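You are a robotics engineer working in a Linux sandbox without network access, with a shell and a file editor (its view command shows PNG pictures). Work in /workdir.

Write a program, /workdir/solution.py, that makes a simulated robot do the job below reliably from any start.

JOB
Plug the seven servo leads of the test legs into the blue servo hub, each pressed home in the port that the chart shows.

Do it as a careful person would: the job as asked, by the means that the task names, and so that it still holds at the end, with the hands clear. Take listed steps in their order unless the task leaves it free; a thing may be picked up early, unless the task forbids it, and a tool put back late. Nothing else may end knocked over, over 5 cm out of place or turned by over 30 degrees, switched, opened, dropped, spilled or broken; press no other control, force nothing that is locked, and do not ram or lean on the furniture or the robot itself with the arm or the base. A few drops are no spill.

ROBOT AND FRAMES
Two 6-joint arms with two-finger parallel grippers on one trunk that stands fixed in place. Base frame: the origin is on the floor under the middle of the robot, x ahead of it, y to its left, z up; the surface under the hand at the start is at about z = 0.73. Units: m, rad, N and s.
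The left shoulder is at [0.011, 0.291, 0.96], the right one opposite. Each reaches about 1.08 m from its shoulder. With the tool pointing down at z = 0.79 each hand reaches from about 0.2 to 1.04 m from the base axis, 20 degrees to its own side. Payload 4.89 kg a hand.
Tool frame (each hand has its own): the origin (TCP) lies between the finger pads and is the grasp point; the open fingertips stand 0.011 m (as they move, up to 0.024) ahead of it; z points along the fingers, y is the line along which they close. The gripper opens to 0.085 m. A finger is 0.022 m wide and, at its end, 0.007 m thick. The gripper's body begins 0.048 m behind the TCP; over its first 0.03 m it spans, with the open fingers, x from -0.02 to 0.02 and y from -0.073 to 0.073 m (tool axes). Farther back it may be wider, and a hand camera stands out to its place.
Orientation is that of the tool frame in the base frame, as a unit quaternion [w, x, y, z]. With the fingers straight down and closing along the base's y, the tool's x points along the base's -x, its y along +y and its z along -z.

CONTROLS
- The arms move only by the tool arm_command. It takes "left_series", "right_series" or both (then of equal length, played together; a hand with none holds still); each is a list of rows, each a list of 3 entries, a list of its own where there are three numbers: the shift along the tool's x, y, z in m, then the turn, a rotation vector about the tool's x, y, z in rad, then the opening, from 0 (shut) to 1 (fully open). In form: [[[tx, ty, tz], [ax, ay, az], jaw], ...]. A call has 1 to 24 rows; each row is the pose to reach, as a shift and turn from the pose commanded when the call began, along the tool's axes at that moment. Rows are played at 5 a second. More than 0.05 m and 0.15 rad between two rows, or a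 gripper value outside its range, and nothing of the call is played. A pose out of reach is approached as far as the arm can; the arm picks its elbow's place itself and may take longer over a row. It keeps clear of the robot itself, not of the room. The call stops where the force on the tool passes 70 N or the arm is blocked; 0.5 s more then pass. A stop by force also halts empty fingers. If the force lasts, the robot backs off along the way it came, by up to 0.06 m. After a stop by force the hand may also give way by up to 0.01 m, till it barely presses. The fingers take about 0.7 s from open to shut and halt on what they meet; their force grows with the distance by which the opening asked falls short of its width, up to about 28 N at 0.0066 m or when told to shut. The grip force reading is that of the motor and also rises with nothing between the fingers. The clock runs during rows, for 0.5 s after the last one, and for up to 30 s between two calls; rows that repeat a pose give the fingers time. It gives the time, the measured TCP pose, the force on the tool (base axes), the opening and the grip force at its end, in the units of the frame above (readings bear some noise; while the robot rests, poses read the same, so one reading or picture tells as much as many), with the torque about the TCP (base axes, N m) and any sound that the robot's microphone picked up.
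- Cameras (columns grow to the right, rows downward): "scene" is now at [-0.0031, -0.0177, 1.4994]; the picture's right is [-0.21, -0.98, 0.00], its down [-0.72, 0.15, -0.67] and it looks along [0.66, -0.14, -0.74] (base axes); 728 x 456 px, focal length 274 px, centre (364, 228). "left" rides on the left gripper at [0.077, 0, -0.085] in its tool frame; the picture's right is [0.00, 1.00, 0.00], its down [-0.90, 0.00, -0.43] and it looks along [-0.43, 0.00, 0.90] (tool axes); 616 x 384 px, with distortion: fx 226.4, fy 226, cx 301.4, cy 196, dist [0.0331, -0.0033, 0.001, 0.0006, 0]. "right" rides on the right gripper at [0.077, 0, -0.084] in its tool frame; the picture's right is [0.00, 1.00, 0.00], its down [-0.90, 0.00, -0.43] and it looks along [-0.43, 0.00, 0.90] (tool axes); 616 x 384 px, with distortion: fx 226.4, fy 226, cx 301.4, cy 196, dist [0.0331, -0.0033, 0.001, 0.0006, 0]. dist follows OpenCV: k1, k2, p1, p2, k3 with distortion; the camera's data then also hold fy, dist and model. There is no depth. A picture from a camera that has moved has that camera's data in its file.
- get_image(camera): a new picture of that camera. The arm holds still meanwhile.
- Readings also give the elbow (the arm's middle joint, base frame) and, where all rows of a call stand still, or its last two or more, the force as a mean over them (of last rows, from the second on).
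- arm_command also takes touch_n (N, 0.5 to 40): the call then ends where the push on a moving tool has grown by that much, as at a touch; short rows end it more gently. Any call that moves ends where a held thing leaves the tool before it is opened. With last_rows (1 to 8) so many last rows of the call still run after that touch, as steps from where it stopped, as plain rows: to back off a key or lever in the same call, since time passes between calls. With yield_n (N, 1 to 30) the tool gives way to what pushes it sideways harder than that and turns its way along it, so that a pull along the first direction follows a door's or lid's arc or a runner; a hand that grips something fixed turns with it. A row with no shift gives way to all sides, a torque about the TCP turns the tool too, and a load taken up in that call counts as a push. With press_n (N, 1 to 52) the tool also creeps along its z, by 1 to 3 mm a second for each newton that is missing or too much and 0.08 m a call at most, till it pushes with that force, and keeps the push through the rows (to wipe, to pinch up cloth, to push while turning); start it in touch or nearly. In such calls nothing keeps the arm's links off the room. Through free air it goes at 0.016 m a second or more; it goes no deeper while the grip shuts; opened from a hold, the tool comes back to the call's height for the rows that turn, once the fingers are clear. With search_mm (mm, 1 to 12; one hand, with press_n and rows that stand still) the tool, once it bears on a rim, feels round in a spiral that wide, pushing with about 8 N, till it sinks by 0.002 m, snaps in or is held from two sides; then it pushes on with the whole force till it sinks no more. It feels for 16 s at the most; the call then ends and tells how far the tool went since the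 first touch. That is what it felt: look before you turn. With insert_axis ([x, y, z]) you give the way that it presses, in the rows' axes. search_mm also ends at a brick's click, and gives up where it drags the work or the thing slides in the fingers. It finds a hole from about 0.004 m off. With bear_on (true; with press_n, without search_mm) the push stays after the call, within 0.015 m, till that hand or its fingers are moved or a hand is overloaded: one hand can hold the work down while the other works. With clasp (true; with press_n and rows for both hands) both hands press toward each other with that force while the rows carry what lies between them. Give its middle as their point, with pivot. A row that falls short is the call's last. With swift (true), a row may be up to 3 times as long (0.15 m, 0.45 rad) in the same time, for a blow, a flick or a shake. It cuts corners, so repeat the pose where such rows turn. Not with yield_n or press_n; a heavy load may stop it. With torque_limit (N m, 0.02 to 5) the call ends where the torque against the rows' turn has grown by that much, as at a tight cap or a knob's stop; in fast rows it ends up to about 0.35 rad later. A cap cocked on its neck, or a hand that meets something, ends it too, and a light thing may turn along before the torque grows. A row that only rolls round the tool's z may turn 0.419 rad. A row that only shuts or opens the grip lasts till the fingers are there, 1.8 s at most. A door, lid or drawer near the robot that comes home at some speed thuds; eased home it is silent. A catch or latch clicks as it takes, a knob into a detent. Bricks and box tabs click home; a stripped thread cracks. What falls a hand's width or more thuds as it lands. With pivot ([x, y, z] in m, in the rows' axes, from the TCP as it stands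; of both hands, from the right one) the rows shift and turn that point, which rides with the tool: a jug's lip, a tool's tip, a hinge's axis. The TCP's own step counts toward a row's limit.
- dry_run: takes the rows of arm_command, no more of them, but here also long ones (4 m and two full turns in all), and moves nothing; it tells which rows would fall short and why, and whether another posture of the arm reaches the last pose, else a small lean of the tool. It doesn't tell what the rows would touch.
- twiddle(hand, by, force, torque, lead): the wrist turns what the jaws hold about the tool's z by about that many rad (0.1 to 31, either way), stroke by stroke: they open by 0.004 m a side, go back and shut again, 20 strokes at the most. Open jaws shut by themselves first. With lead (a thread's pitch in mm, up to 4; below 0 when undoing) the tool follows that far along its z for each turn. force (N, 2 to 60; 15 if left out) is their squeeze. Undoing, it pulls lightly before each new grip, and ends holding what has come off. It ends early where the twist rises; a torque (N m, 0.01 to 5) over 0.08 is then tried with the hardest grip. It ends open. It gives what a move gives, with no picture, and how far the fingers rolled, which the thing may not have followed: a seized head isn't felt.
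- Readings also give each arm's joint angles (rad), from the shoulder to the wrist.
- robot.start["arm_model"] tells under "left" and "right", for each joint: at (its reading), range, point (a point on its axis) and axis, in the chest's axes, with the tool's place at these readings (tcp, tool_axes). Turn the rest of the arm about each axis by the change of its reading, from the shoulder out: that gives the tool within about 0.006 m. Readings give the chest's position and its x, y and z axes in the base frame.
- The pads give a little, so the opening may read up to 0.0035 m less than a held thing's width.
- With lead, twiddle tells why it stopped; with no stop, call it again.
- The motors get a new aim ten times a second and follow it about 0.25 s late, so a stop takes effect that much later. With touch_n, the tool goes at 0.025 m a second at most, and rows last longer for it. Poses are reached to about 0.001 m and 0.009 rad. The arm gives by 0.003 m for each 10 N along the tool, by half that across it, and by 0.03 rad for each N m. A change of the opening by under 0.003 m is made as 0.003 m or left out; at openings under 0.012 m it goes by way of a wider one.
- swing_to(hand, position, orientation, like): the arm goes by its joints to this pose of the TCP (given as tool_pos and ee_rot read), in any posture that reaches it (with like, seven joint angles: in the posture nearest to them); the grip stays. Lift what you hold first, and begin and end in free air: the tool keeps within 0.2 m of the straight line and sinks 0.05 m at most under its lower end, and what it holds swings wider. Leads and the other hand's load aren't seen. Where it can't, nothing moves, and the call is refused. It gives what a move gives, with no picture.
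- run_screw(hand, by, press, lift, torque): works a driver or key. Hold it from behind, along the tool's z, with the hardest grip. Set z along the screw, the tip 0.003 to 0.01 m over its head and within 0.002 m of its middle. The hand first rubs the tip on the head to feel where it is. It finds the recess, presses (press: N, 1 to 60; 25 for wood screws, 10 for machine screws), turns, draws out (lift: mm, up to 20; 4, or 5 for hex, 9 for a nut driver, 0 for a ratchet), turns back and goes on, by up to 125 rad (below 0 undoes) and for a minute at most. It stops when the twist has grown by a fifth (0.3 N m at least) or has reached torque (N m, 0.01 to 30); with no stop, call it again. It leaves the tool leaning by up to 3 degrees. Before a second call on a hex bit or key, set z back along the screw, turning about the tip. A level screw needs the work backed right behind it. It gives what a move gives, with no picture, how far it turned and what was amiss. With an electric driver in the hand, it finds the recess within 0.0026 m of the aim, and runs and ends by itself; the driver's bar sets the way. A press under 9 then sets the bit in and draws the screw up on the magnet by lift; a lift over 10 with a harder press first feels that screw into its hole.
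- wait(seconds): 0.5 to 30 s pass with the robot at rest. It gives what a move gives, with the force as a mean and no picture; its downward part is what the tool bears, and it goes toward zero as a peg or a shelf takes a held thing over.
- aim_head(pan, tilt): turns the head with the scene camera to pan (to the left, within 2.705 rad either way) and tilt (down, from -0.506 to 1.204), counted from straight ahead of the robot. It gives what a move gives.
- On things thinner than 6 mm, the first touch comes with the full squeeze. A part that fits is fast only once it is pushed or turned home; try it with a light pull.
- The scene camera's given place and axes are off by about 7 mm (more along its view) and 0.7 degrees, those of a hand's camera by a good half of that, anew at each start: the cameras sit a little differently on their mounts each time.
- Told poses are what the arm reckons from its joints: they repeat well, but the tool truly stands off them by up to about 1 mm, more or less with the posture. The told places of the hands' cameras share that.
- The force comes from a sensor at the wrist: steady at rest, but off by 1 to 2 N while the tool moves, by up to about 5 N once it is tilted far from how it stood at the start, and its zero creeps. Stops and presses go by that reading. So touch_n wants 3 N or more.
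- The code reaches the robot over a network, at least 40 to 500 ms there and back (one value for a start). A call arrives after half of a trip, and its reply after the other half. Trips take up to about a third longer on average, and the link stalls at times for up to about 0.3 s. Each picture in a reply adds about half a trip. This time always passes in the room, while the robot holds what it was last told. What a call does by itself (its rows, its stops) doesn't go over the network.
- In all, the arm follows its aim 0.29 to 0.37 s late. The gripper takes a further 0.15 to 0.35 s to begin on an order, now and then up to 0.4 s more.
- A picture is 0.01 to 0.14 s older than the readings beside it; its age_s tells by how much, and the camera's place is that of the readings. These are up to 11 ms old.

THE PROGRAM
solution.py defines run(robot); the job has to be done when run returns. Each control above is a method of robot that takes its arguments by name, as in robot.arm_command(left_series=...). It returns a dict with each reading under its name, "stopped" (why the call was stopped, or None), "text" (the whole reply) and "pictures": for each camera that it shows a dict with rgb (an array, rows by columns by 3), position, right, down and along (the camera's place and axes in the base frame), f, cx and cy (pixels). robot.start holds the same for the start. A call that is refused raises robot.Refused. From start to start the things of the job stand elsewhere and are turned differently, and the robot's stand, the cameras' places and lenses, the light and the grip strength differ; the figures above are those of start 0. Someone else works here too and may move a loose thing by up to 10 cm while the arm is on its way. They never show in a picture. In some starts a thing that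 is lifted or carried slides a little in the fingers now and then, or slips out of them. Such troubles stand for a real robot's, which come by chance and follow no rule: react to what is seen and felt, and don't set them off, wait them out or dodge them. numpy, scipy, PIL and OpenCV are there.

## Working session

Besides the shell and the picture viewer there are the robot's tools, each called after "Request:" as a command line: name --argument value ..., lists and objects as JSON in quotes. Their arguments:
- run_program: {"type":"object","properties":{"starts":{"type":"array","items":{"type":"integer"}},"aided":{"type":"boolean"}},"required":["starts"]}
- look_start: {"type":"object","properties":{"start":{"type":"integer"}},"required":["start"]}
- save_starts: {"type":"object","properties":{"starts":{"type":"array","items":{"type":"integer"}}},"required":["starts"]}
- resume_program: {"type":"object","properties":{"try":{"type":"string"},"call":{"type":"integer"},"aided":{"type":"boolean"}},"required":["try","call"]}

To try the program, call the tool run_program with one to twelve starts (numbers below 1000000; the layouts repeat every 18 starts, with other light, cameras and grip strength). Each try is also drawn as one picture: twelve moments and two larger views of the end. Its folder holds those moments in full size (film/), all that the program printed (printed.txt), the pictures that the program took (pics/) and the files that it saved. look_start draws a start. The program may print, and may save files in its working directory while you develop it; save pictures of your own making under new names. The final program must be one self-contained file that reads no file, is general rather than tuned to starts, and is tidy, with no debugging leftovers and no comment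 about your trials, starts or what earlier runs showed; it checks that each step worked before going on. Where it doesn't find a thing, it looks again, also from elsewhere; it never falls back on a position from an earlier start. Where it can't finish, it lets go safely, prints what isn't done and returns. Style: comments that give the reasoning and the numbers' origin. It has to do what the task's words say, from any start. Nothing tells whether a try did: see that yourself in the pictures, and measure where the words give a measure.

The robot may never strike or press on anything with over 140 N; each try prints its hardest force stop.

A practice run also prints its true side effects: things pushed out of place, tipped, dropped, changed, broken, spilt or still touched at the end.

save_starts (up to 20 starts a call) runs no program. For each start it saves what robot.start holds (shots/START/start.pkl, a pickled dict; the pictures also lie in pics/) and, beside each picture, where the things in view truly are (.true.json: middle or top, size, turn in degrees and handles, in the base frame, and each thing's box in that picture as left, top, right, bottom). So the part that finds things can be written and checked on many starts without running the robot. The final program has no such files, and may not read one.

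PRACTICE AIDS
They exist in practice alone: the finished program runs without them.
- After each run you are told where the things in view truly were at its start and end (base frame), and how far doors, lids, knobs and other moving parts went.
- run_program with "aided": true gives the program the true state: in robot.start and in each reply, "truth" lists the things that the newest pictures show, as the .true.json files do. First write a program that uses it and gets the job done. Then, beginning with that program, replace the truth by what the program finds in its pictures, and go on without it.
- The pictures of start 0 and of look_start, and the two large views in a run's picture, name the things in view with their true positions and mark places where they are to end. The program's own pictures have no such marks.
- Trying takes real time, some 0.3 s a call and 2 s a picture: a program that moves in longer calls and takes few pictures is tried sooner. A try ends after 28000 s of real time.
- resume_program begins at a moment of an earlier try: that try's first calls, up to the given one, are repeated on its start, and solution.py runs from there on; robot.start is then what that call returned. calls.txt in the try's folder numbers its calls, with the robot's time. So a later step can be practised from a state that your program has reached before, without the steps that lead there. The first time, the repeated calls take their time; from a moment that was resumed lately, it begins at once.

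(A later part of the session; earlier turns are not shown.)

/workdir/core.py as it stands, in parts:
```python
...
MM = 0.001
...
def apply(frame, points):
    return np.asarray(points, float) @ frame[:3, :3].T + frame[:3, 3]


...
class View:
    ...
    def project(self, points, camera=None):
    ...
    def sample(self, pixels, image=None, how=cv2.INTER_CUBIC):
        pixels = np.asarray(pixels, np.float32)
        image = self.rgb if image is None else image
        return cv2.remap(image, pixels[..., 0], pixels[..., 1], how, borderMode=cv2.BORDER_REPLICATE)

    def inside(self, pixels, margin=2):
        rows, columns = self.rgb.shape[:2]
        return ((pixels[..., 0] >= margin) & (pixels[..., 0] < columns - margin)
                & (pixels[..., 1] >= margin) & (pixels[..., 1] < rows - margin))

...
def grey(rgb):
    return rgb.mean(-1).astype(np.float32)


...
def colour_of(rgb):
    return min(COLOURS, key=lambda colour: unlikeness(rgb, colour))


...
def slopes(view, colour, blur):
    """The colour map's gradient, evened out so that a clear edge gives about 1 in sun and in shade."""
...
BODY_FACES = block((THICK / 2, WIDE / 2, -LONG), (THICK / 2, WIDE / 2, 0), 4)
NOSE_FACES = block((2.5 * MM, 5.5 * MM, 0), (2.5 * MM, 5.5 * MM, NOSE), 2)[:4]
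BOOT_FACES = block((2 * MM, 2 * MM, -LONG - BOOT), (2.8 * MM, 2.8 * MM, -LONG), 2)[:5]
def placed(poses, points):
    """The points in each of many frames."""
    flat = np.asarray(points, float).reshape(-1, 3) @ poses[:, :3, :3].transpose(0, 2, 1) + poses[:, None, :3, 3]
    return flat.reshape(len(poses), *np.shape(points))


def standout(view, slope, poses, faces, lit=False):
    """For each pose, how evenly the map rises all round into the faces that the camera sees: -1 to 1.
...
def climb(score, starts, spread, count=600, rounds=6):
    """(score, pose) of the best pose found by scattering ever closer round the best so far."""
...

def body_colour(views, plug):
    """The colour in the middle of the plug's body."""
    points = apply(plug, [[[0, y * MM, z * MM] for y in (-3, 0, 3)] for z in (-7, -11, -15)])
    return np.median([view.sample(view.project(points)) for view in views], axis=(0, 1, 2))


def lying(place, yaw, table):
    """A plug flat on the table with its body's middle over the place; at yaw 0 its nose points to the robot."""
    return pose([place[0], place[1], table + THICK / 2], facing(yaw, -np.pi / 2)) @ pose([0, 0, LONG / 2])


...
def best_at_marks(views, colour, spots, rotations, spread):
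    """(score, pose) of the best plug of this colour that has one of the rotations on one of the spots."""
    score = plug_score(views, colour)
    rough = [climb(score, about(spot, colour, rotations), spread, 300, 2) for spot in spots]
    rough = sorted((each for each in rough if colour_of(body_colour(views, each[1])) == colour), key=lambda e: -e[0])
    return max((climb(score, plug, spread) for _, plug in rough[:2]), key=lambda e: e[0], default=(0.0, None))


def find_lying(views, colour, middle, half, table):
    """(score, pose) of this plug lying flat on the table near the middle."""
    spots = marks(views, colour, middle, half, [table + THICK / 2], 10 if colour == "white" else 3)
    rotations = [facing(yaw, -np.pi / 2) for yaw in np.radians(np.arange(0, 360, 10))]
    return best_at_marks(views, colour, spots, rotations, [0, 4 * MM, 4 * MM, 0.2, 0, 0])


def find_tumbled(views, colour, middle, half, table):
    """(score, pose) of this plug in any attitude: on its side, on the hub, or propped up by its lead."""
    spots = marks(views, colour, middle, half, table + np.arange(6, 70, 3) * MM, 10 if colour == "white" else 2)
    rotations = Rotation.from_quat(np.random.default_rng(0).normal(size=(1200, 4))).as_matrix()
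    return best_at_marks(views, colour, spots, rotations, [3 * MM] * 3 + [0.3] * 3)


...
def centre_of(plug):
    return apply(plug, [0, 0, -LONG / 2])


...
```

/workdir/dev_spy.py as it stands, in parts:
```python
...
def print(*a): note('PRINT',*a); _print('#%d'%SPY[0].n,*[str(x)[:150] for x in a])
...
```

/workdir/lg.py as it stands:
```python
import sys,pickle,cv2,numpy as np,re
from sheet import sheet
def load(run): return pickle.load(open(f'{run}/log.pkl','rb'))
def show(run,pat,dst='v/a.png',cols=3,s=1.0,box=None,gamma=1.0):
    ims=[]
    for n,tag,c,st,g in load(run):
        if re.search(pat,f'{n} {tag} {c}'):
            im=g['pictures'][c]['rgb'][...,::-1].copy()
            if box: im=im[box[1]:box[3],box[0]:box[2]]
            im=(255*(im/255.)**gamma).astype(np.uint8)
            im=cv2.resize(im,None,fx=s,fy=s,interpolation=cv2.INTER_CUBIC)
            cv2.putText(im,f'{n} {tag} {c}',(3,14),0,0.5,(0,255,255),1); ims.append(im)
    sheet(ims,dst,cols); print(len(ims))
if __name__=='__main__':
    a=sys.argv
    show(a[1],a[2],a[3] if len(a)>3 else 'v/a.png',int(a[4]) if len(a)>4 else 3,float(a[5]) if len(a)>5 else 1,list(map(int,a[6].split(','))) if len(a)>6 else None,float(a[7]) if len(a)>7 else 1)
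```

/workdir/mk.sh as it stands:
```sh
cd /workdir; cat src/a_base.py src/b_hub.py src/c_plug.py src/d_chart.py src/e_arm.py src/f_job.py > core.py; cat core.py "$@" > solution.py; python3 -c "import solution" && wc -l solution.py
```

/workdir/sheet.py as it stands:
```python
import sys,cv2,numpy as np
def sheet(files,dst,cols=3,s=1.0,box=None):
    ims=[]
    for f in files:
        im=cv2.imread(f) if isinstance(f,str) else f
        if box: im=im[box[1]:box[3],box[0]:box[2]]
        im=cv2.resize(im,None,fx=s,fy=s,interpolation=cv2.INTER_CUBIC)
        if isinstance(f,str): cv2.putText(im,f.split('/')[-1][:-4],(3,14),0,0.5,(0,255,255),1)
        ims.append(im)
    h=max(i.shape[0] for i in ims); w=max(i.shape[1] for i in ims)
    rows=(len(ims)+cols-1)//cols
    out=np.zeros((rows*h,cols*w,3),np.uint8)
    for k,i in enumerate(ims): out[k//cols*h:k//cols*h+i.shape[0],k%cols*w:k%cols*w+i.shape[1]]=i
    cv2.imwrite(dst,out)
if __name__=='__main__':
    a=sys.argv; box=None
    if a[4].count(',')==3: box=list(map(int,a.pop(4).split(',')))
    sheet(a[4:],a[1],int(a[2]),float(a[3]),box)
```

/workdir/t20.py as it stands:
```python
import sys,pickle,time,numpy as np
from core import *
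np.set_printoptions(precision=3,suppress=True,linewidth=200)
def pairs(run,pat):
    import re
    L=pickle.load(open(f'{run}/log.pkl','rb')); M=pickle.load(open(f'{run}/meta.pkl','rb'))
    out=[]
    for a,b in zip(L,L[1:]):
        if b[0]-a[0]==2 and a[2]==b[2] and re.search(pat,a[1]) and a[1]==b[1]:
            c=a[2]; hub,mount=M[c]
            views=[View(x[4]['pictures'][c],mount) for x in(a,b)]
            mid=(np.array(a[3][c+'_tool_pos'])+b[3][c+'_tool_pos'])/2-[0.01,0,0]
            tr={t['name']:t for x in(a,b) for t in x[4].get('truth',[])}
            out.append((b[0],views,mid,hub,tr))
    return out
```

View /workdir/v/a.png

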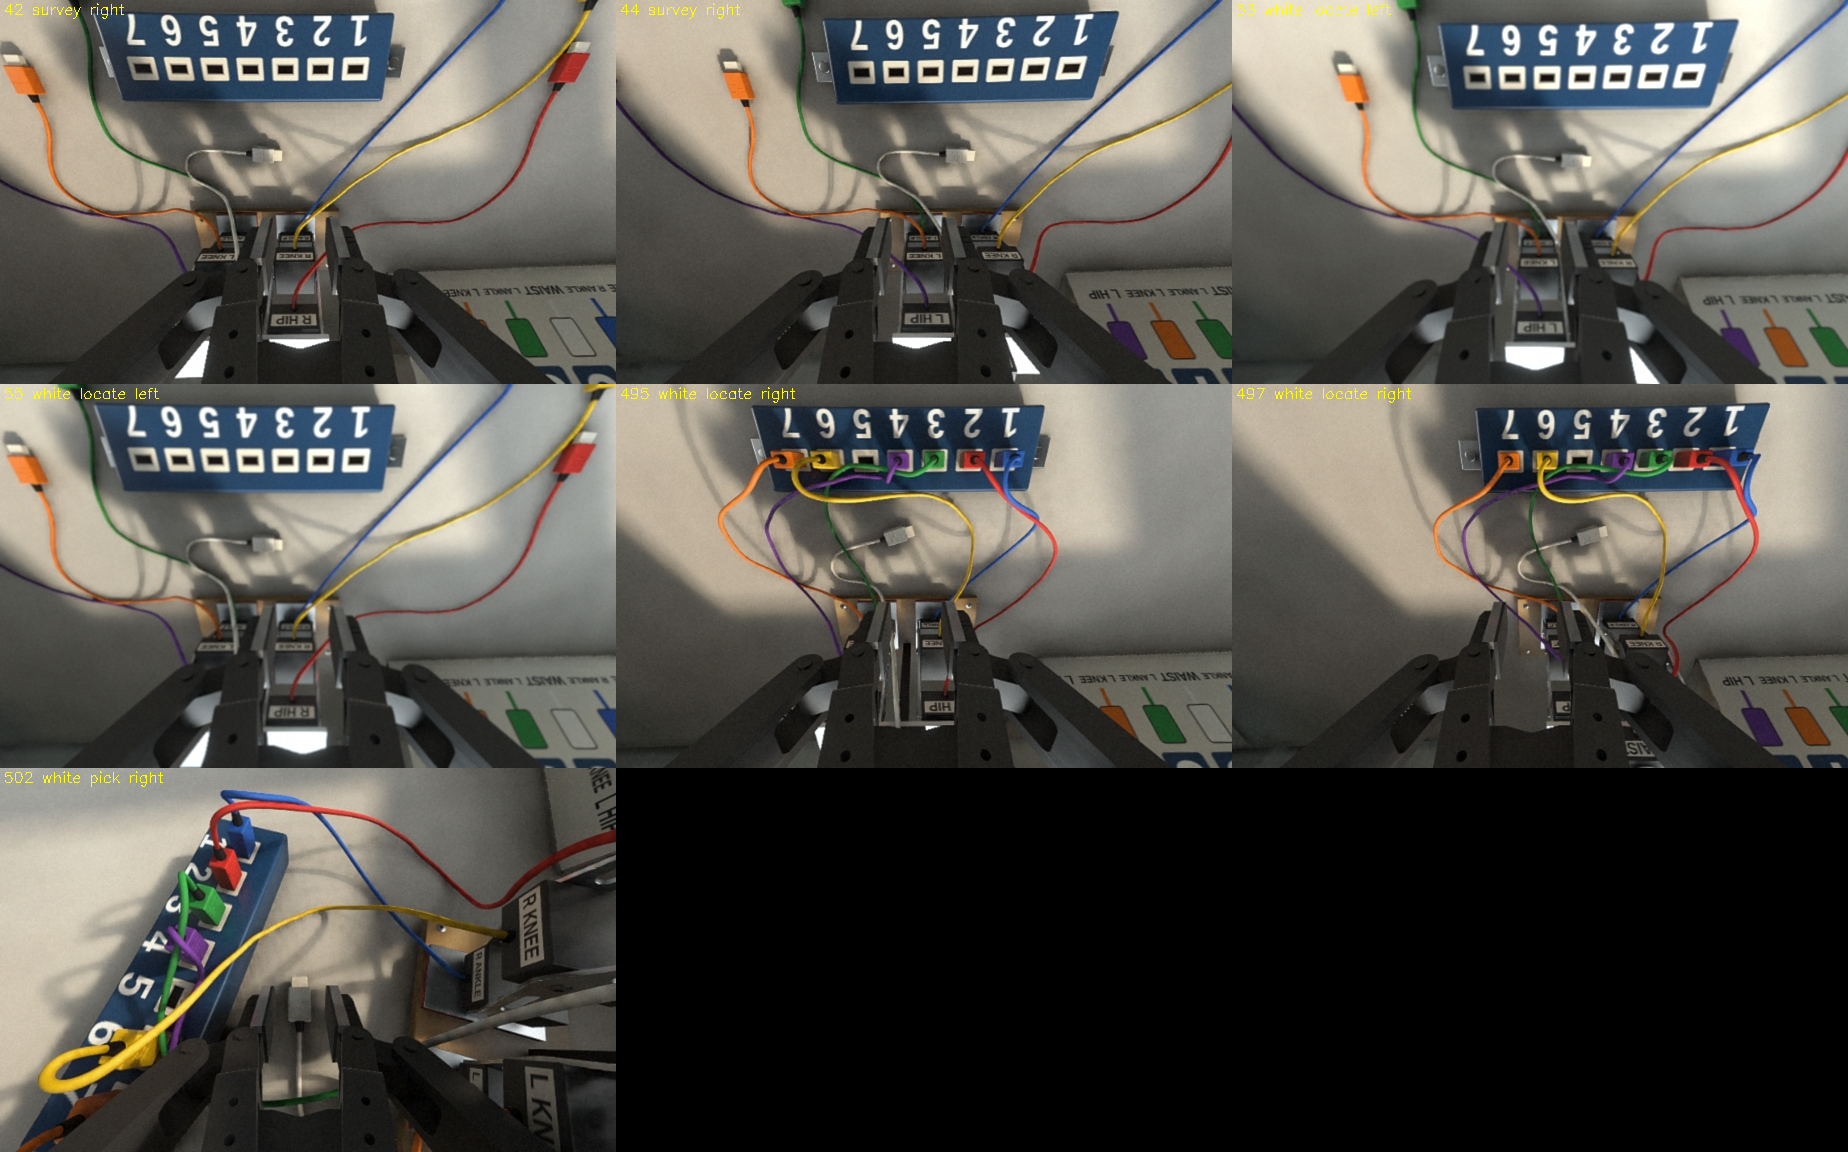

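```bash
cd /workdir && python3 - <<'E'
s=open('src/c_plug.py').read()
old=s[s.index('def body_colour'):s.index('def lying')]
new='''def shows(views, plug, colour):
    """Whether the body has this colour. Sockets and labels are white too, but not evenly so."""
    points = apply(plug, [[[0, y * MM, z * MM] for y in (-4, 0, 4)] for z in (-4, -7.5, -11, -14.5, -18)])
    seen = np.array([view.sample(view.project(points)).reshape(-1, 3) for view in views])
    dark, middling, bright = np.percentile(grey(seen), (10, 50, 90), axis=1)
    return colour_of(np.median(seen, (0, 1))) == colour and (colour != "white" or (dark > 0.55 * bright).all())


'''
s=s.replace(old,new)
s=s.replace('if colour_of(body_colour(views, each[1])) == colour), key=lambda e: -e[0])','if shows(views, each[1], colour)), key=lambda e: -e[0])')
s=s.replace('''    return max((climb(score, plug, spread) for _, plug in rough[:2]), key=lambda e: e[0], default=(0.0, None))''','''    fine = [climb(score, plug, spread) for _, plug in rough[:2]]
    return max((each for each in fine if shows(views, each[1], colour)), key=lambda e: e[0], default=(0.0, None))''')
s=s.replace('10 if colour == "white" else 3','30 if colour == "white" else 3').replace('10 if colour == "white" else 2','30 if colour == "white" else 2')
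open('src/c_plug.py','w').write(s)
E
sh mk.sh dev_spy.py
cat > t21.py <<'E'
from t20 import *
import core
def d(p,tr): return np.nan if p is None or 'white plug' not in tr else 1e3*np.linalg.norm(centre_of(p)-tr['white plug']['centre'])
run=sys.argv[1]; lim=int(sys.argv[2])
for n,views,mid,hub,tr in pairs(run,'survey|white locate')[:lim]:
    t=time.time(); table=hub[2,3]-0.03
    s,p=find_lying(views,'white',mid,(0.1,0.16),table); s2,p2=find_tumbled(views,'white',mid,(0.1,0.16),table)
    w=np.array(tr['white plug']['centre'])-mid if 'white plug' in tr else np.array([9,9,9])
    print(run[-7:],n,'in' if abs(w[0])<0.1 and abs(w[1])<0.16 else '--','%.2f %4.0f | %.2f %4.0f'%(s,d(p,tr),s2,d(p2,tr)),None if p2 is None else centre_of(p2)-hub[:3,3],'%.1fs'%(time.time()-t))
E
export OMP_NUM_THREADS=1; (python3 t21.py runs/015_start11 22 > o1.txt; python3 t21.py runs/015_start5 12 >> o1.txt) & (python3 t21.py runs/015_start2 14 > o2.txt; python3 t21.py runs/015_start13 22 >> o2.txt); wait; cat o1.txt o2.txt
```

```text
1255 solution.py
start11 38 -- 0.29  134 | 0.34  130 [ 0.058  0.13  -0.033] 2.7s
start11 44 in 0.58    1 | 0.58    1 [ 0.076  0.002 -0.025] 2.5s
start11 49 -- 0.29  317 | 0.37   72 [ 0.048 -0.065 -0.023] 2.4s
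start11 55 in 0.47    1 | 0.48    1 [ 0.076  0.002 -0.025] 2.5s
start11 61 in 0.53    1 | 0.53    1 [ 0.075  0.001 -0.024] 2.5s
start11 66 -- 0.32  131 | 0.00  nan None 2.4s
start11 72 -- 0.29  133 | 0.34  129 [ 0.059  0.129 -0.034] 2.6s
start11 77 in 0.36   44 | 0.32  132 [-0.025  0.085 -0.007] 2.6s
start11 84 in 0.34  129 | 0.00  nan None 2.7s
start11 90 in 0.38    1 | 0.43    6 [ 0.071  0.001 -0.02 ] 2.4s
start11 95 -- 0.31  131 | 0.00  nan None 2.3s
start11 100 in 0.59    0 | 0.58    1 [ 0.076  0.001 -0.025] 2.5s
start11 106 -- 0.28  167 | 0.33  263 [ 0.021  0.259 -0.027] 2.9s
start11 111 in 0.32  128 | 0.32  248 [-0.051  0.215 -0.021] 2.9s
start11 118 in 0.26  245 | 0.00  nan None 2.8s
start11 124 in 0.39   66 | 0.38   18 [ 0.087 -0.011 -0.017] 2.8s
start11 131 in 0.39    0 | 0.42    7 [ 0.073  0.001 -0.018] 2.7s
start11 137 in 0.38   61 | 0.37    2 [ 0.077  0.001 -0.027] 2.9s
start11 143 -- 0.31  131 | 0.30  195 [-0.047 -0.15  -0.02 ] 2.9s
start11 148 in 0.58    1 | 0.53    2 [ 0.075  0.002 -0.026] 2.9s
start11 153 in 0.27  123 | 0.30  218 [ 0.031 -0.213 -0.018] 2.8s
start11 160 in 0.39    1 | 0.42    6 [ 0.074  0.002 -0.019] 2.5s
_start5 38 -- 0.29  168 | 0.40   60 [0.012 0.097 0.001] 2.8s
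_start5 44 in 0.64    1 | 0.60    1 [ 0.055  0.062 -0.025] 2.7s
_start5 49 -- 0.28  226 | 0.30  184 [ 0.025 -0.12  -0.03 ] 2.9s
_start5 54 in 0.61    1 | 0.59    6 [ 0.053  0.061 -0.02 ] 2.9s
_start5 60 -- 0.28  362 | 0.36  361 [0.213 0.384 0.008] 2.7s
_start5 66 -- 0.26  182 | 0.33  342 [ 0.186 -0.246  0.044] 2.9s
_start5 72 -- 0.29  166 | 0.46   80 [-0.001  0.121 -0.034] 2.9s
_start5 77 in 0.67    2 | 0.67    2 [ 0.055  0.061 -0.025] 2.7s
_start5 90 in 0.68    2 | 0.68    2 [ 0.054  0.062 -0.024] 2.8s
_start5 95 in 0.70    2 | 0.00  nan None 2.5s
_start2 38 -- 0.29  165 | 0.32  162 [-0.004  0.196 -0.027] 2.8s
_start2 44 in 0.69    2 | 0.70    2 [ 0.087  0.062 -0.024] 2.6s
_start2 49 -- 0.29  281 | 0.32  206 [ 0.01  -0.129 -0.028] 2.4s
_start2 55 in 0.74    2 | 0.76    2 [ 0.089  0.062 -0.027] 2.6s
_start2 70 in 0.76    2 | 0.76    3 [ 0.072  0.06  -0.024] 2.6s
_start2 84 in 0.75    2 | 0.76    2 [ 0.08   0.062 -0.025] 2.6s
_start2 90 in 0.66    1 | 0.65    2 [ 0.08   0.063 -0.024] 2.7s
_start2 105 in 0.58    2 | 0.60    3 [ 0.079  0.062 -0.022] 2.7s
_start2 111 in 0.76    2 | 0.77    2 [ 0.08   0.062 -0.026] 2.6s
_start2 125 in 0.76    2 | 0.76    3 [ 0.077  0.049 -0.024] 2.6s
_start2 130 in 0.29  157 | 0.34  165 [-0.004  0.195 -0.021] 2.7s
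_start2 137 in 0.70    2 | 0.69    3 [ 0.077  0.05  -0.024] 2.8s
_start2 142 in 0.76    2 | 0.77    2 [ 0.077  0.049 -0.026] 2.8s
_start2 156 in 0.75    2 | 0.75    2 [ 0.076  0.063 -0.026] 2.9s
start13 39 -- 0.25  101 | 0.39   46 [ 0.094  0.106 -0.006] 2.6s
start13 45 in 0.68    2 | 0.69    1 [ 0.085  0.066 -0.026] 2.8s
start13 50 -- 0.29  266 | 0.31  265 [-0.027 -0.174 -0.023] 3.0s
start13 56 in 0.73    2 | 0.73    2 [ 0.084  0.065 -0.024] 3.0s
start13 61 in 0.32  116 | 0.00  nan None 2.9s
start13 68 in 0.65    2 | 0.66    4 [ 0.084  0.064 -0.021] 2.8s
start13 73 in 0.73    2 | 0.74    2 [ 0.085  0.065 -0.026] 2.7s
start13 259 in 0.33  189 | 0.26   71 [ 0.01  -0.096 -0.004] 2.7s
start13 265 in 0.33   35 | 0.43   41 [-0.002 -0.025 -0.031] 2.9s
start13 270 in 0.30   44 | 0.35   97 [0.004 0.069 0.028] 2.9s
start13 276 -- 0.37  195 | 0.38  414 [0.24  0.309 0.015] 2.5s
start13 281 -- 0.25  158 | 0.29  184 [0.073 0.141 0.019] 2.5s
start13 287 -- 0.18  124 | 0.32  213 [ 0.044 -0.232  0.042] 2.8s
start13 292 -- 0.37  161 | 0.45  161 [ 0.151 -0.072 -0.023] 2.5s
start13 298 in 0.36  190 | 0.33  166 [ 0.16  -0.03  -0.032] 2.8s
start13 304 in 0.34   35 | 0.00  nan None 2.6s
start13 309 in 0.27   40 | 0.33   85 [ 0.031 -0.105  0.004] 3.0s
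start13 315 -- 0.29  201 | 0.30  272 [0.154 0.194 0.044] 2.9s
start13 320 -- 0.20  180 | 0.32   98 [0.025 0.067 0.011] 2.7s
start13 326 -- 0.20  106 | 0.37   97 [ 0.088 -0.065  0.   ] 2.6s
start13 331 -- 0.31  162 | 0.42  160 [ 0.136 -0.102 -0.025] 2.4s
start13 339 in 0.33  189 | 0.36  173 [ 0.163  0.013 -0.03 ] 2.9s
```

```bash
cd /workdir && cat > t22.py <<'E'
from t20 import *
import core
K=float(sys.argv[1])
def standout2(view, slope, poses, faces, lit=False, either=0.0):
    points = placed(poses, faces)
    pixels = view.project(points)
    step, middle = np.diff(pixels, axis=2), (pixels[:, :, 1:] + pixels[:, :, :-1]) / 2
    rise = view.sample(middle.reshape(len(poses), -1, 2), slope, cv2.INTER_LINEAR).reshape(middle.shape)
    rise = rise * view.inside(middle)[..., None]
    inflow = (rise[..., 0] * step[..., 1] - rise[..., 1] * step[..., 0])
    if either:
        e=inflow.reshape(len(poses),len(faces),4,-1).sum(-1)
        inflow=np.maximum(e,-either*e)
    inflow=inflow.sum(2)
    area = (middle[..., 1] * step[..., 0]).sum(2)
    weight = (area > 0).astype(float)
    if lit:
        normals = np.cross(faces[:, 1] - faces[:, 0], faces[:, -2] - faces[:, 0])
        normals /= np.linalg.norm(normals, axis=1, keepdims=True)
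        weight *= np.clip(1.4 * poses[:, 2, :3] @ normals.T, 0, 1)
    return (weight * inflow).sum(1) / (4.2 * np.sqrt(np.maximum(area, 0).sum(1)) + 1e-6)
def plug_score(views, colour, lit=True, nose=0.15):
    def score(poses, level):
        blur, total = 1.6 if level < 2 else 0.9, 0
        for view in views:
            bright = slopes(view, None, blur)
            body = standout2(view, slopes(view, colour, blur), poses, BODY_FACES, lit and colour == "white",K)
            boot = -standout(view, bright, poses, BOOT_FACES)
            total = total + (0.45 * body + 0.25 * boot + 0.15 * np.minimum(body, boot)
                             + nose * standout(view, bright, poses, NOSE_FACES, lit))
        return total / len(views)
    return score
core.plug_score=plug_score
def d(p,tr): return np.nan if p is None or 'white plug' not in tr else 1e3*np.linalg.norm(centre_of(p)-tr['white plug']['centre'])
T=[];F=[];FT=[]
for run,lim in (('runs/015_start11',22),('runs/015_start5',10),('runs/015_start2',6),('runs/015_start13',18)):
  for n,views,mid,hub,tr in pairs(run,'survey|white locate')[:lim]:
    table=hub[2,3]-0.03
    s,p=find_lying(views,'white',mid,(0.1,0.16),table); s2,p2=find_tumbled(views,'white',mid,(0.1,0.16),table)
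    (T if d(p,tr)<4 else F).append(s)
    if d(p2,tr)>12: FT.append(s2)
print(K,'true',np.sort(T)); print('false',np.sort(F)[-8:],'tumbled',np.sort(FT)[-8:])
E
export OMP_NUM_THREADS=1; python3 t22.py 0 > o1.txt & python3 t22.py 0.7 > o2.txt; wait; cat o1.txt o2.txt; python3 lg.py runs/015_start11 '^(53|55|59|61|88|90) ' v/a.png 3 5 240,120,380,240
```

```text
0.7 true [0.455 0.515 0.516 0.518 0.525 0.549 0.588 0.605 0.618 0.621 0.637 0.642 0.651 0.673 0.675 0.68  0.694 0.705 0.727 0.734 0.745 0.748 0.763]
false [0.336 0.352 0.363 0.365 0.367 0.369 0.372 0.395] tumbled [0.569 0.57  0.583 0.583 0.586 0.597 0.609 0.661]
6
```

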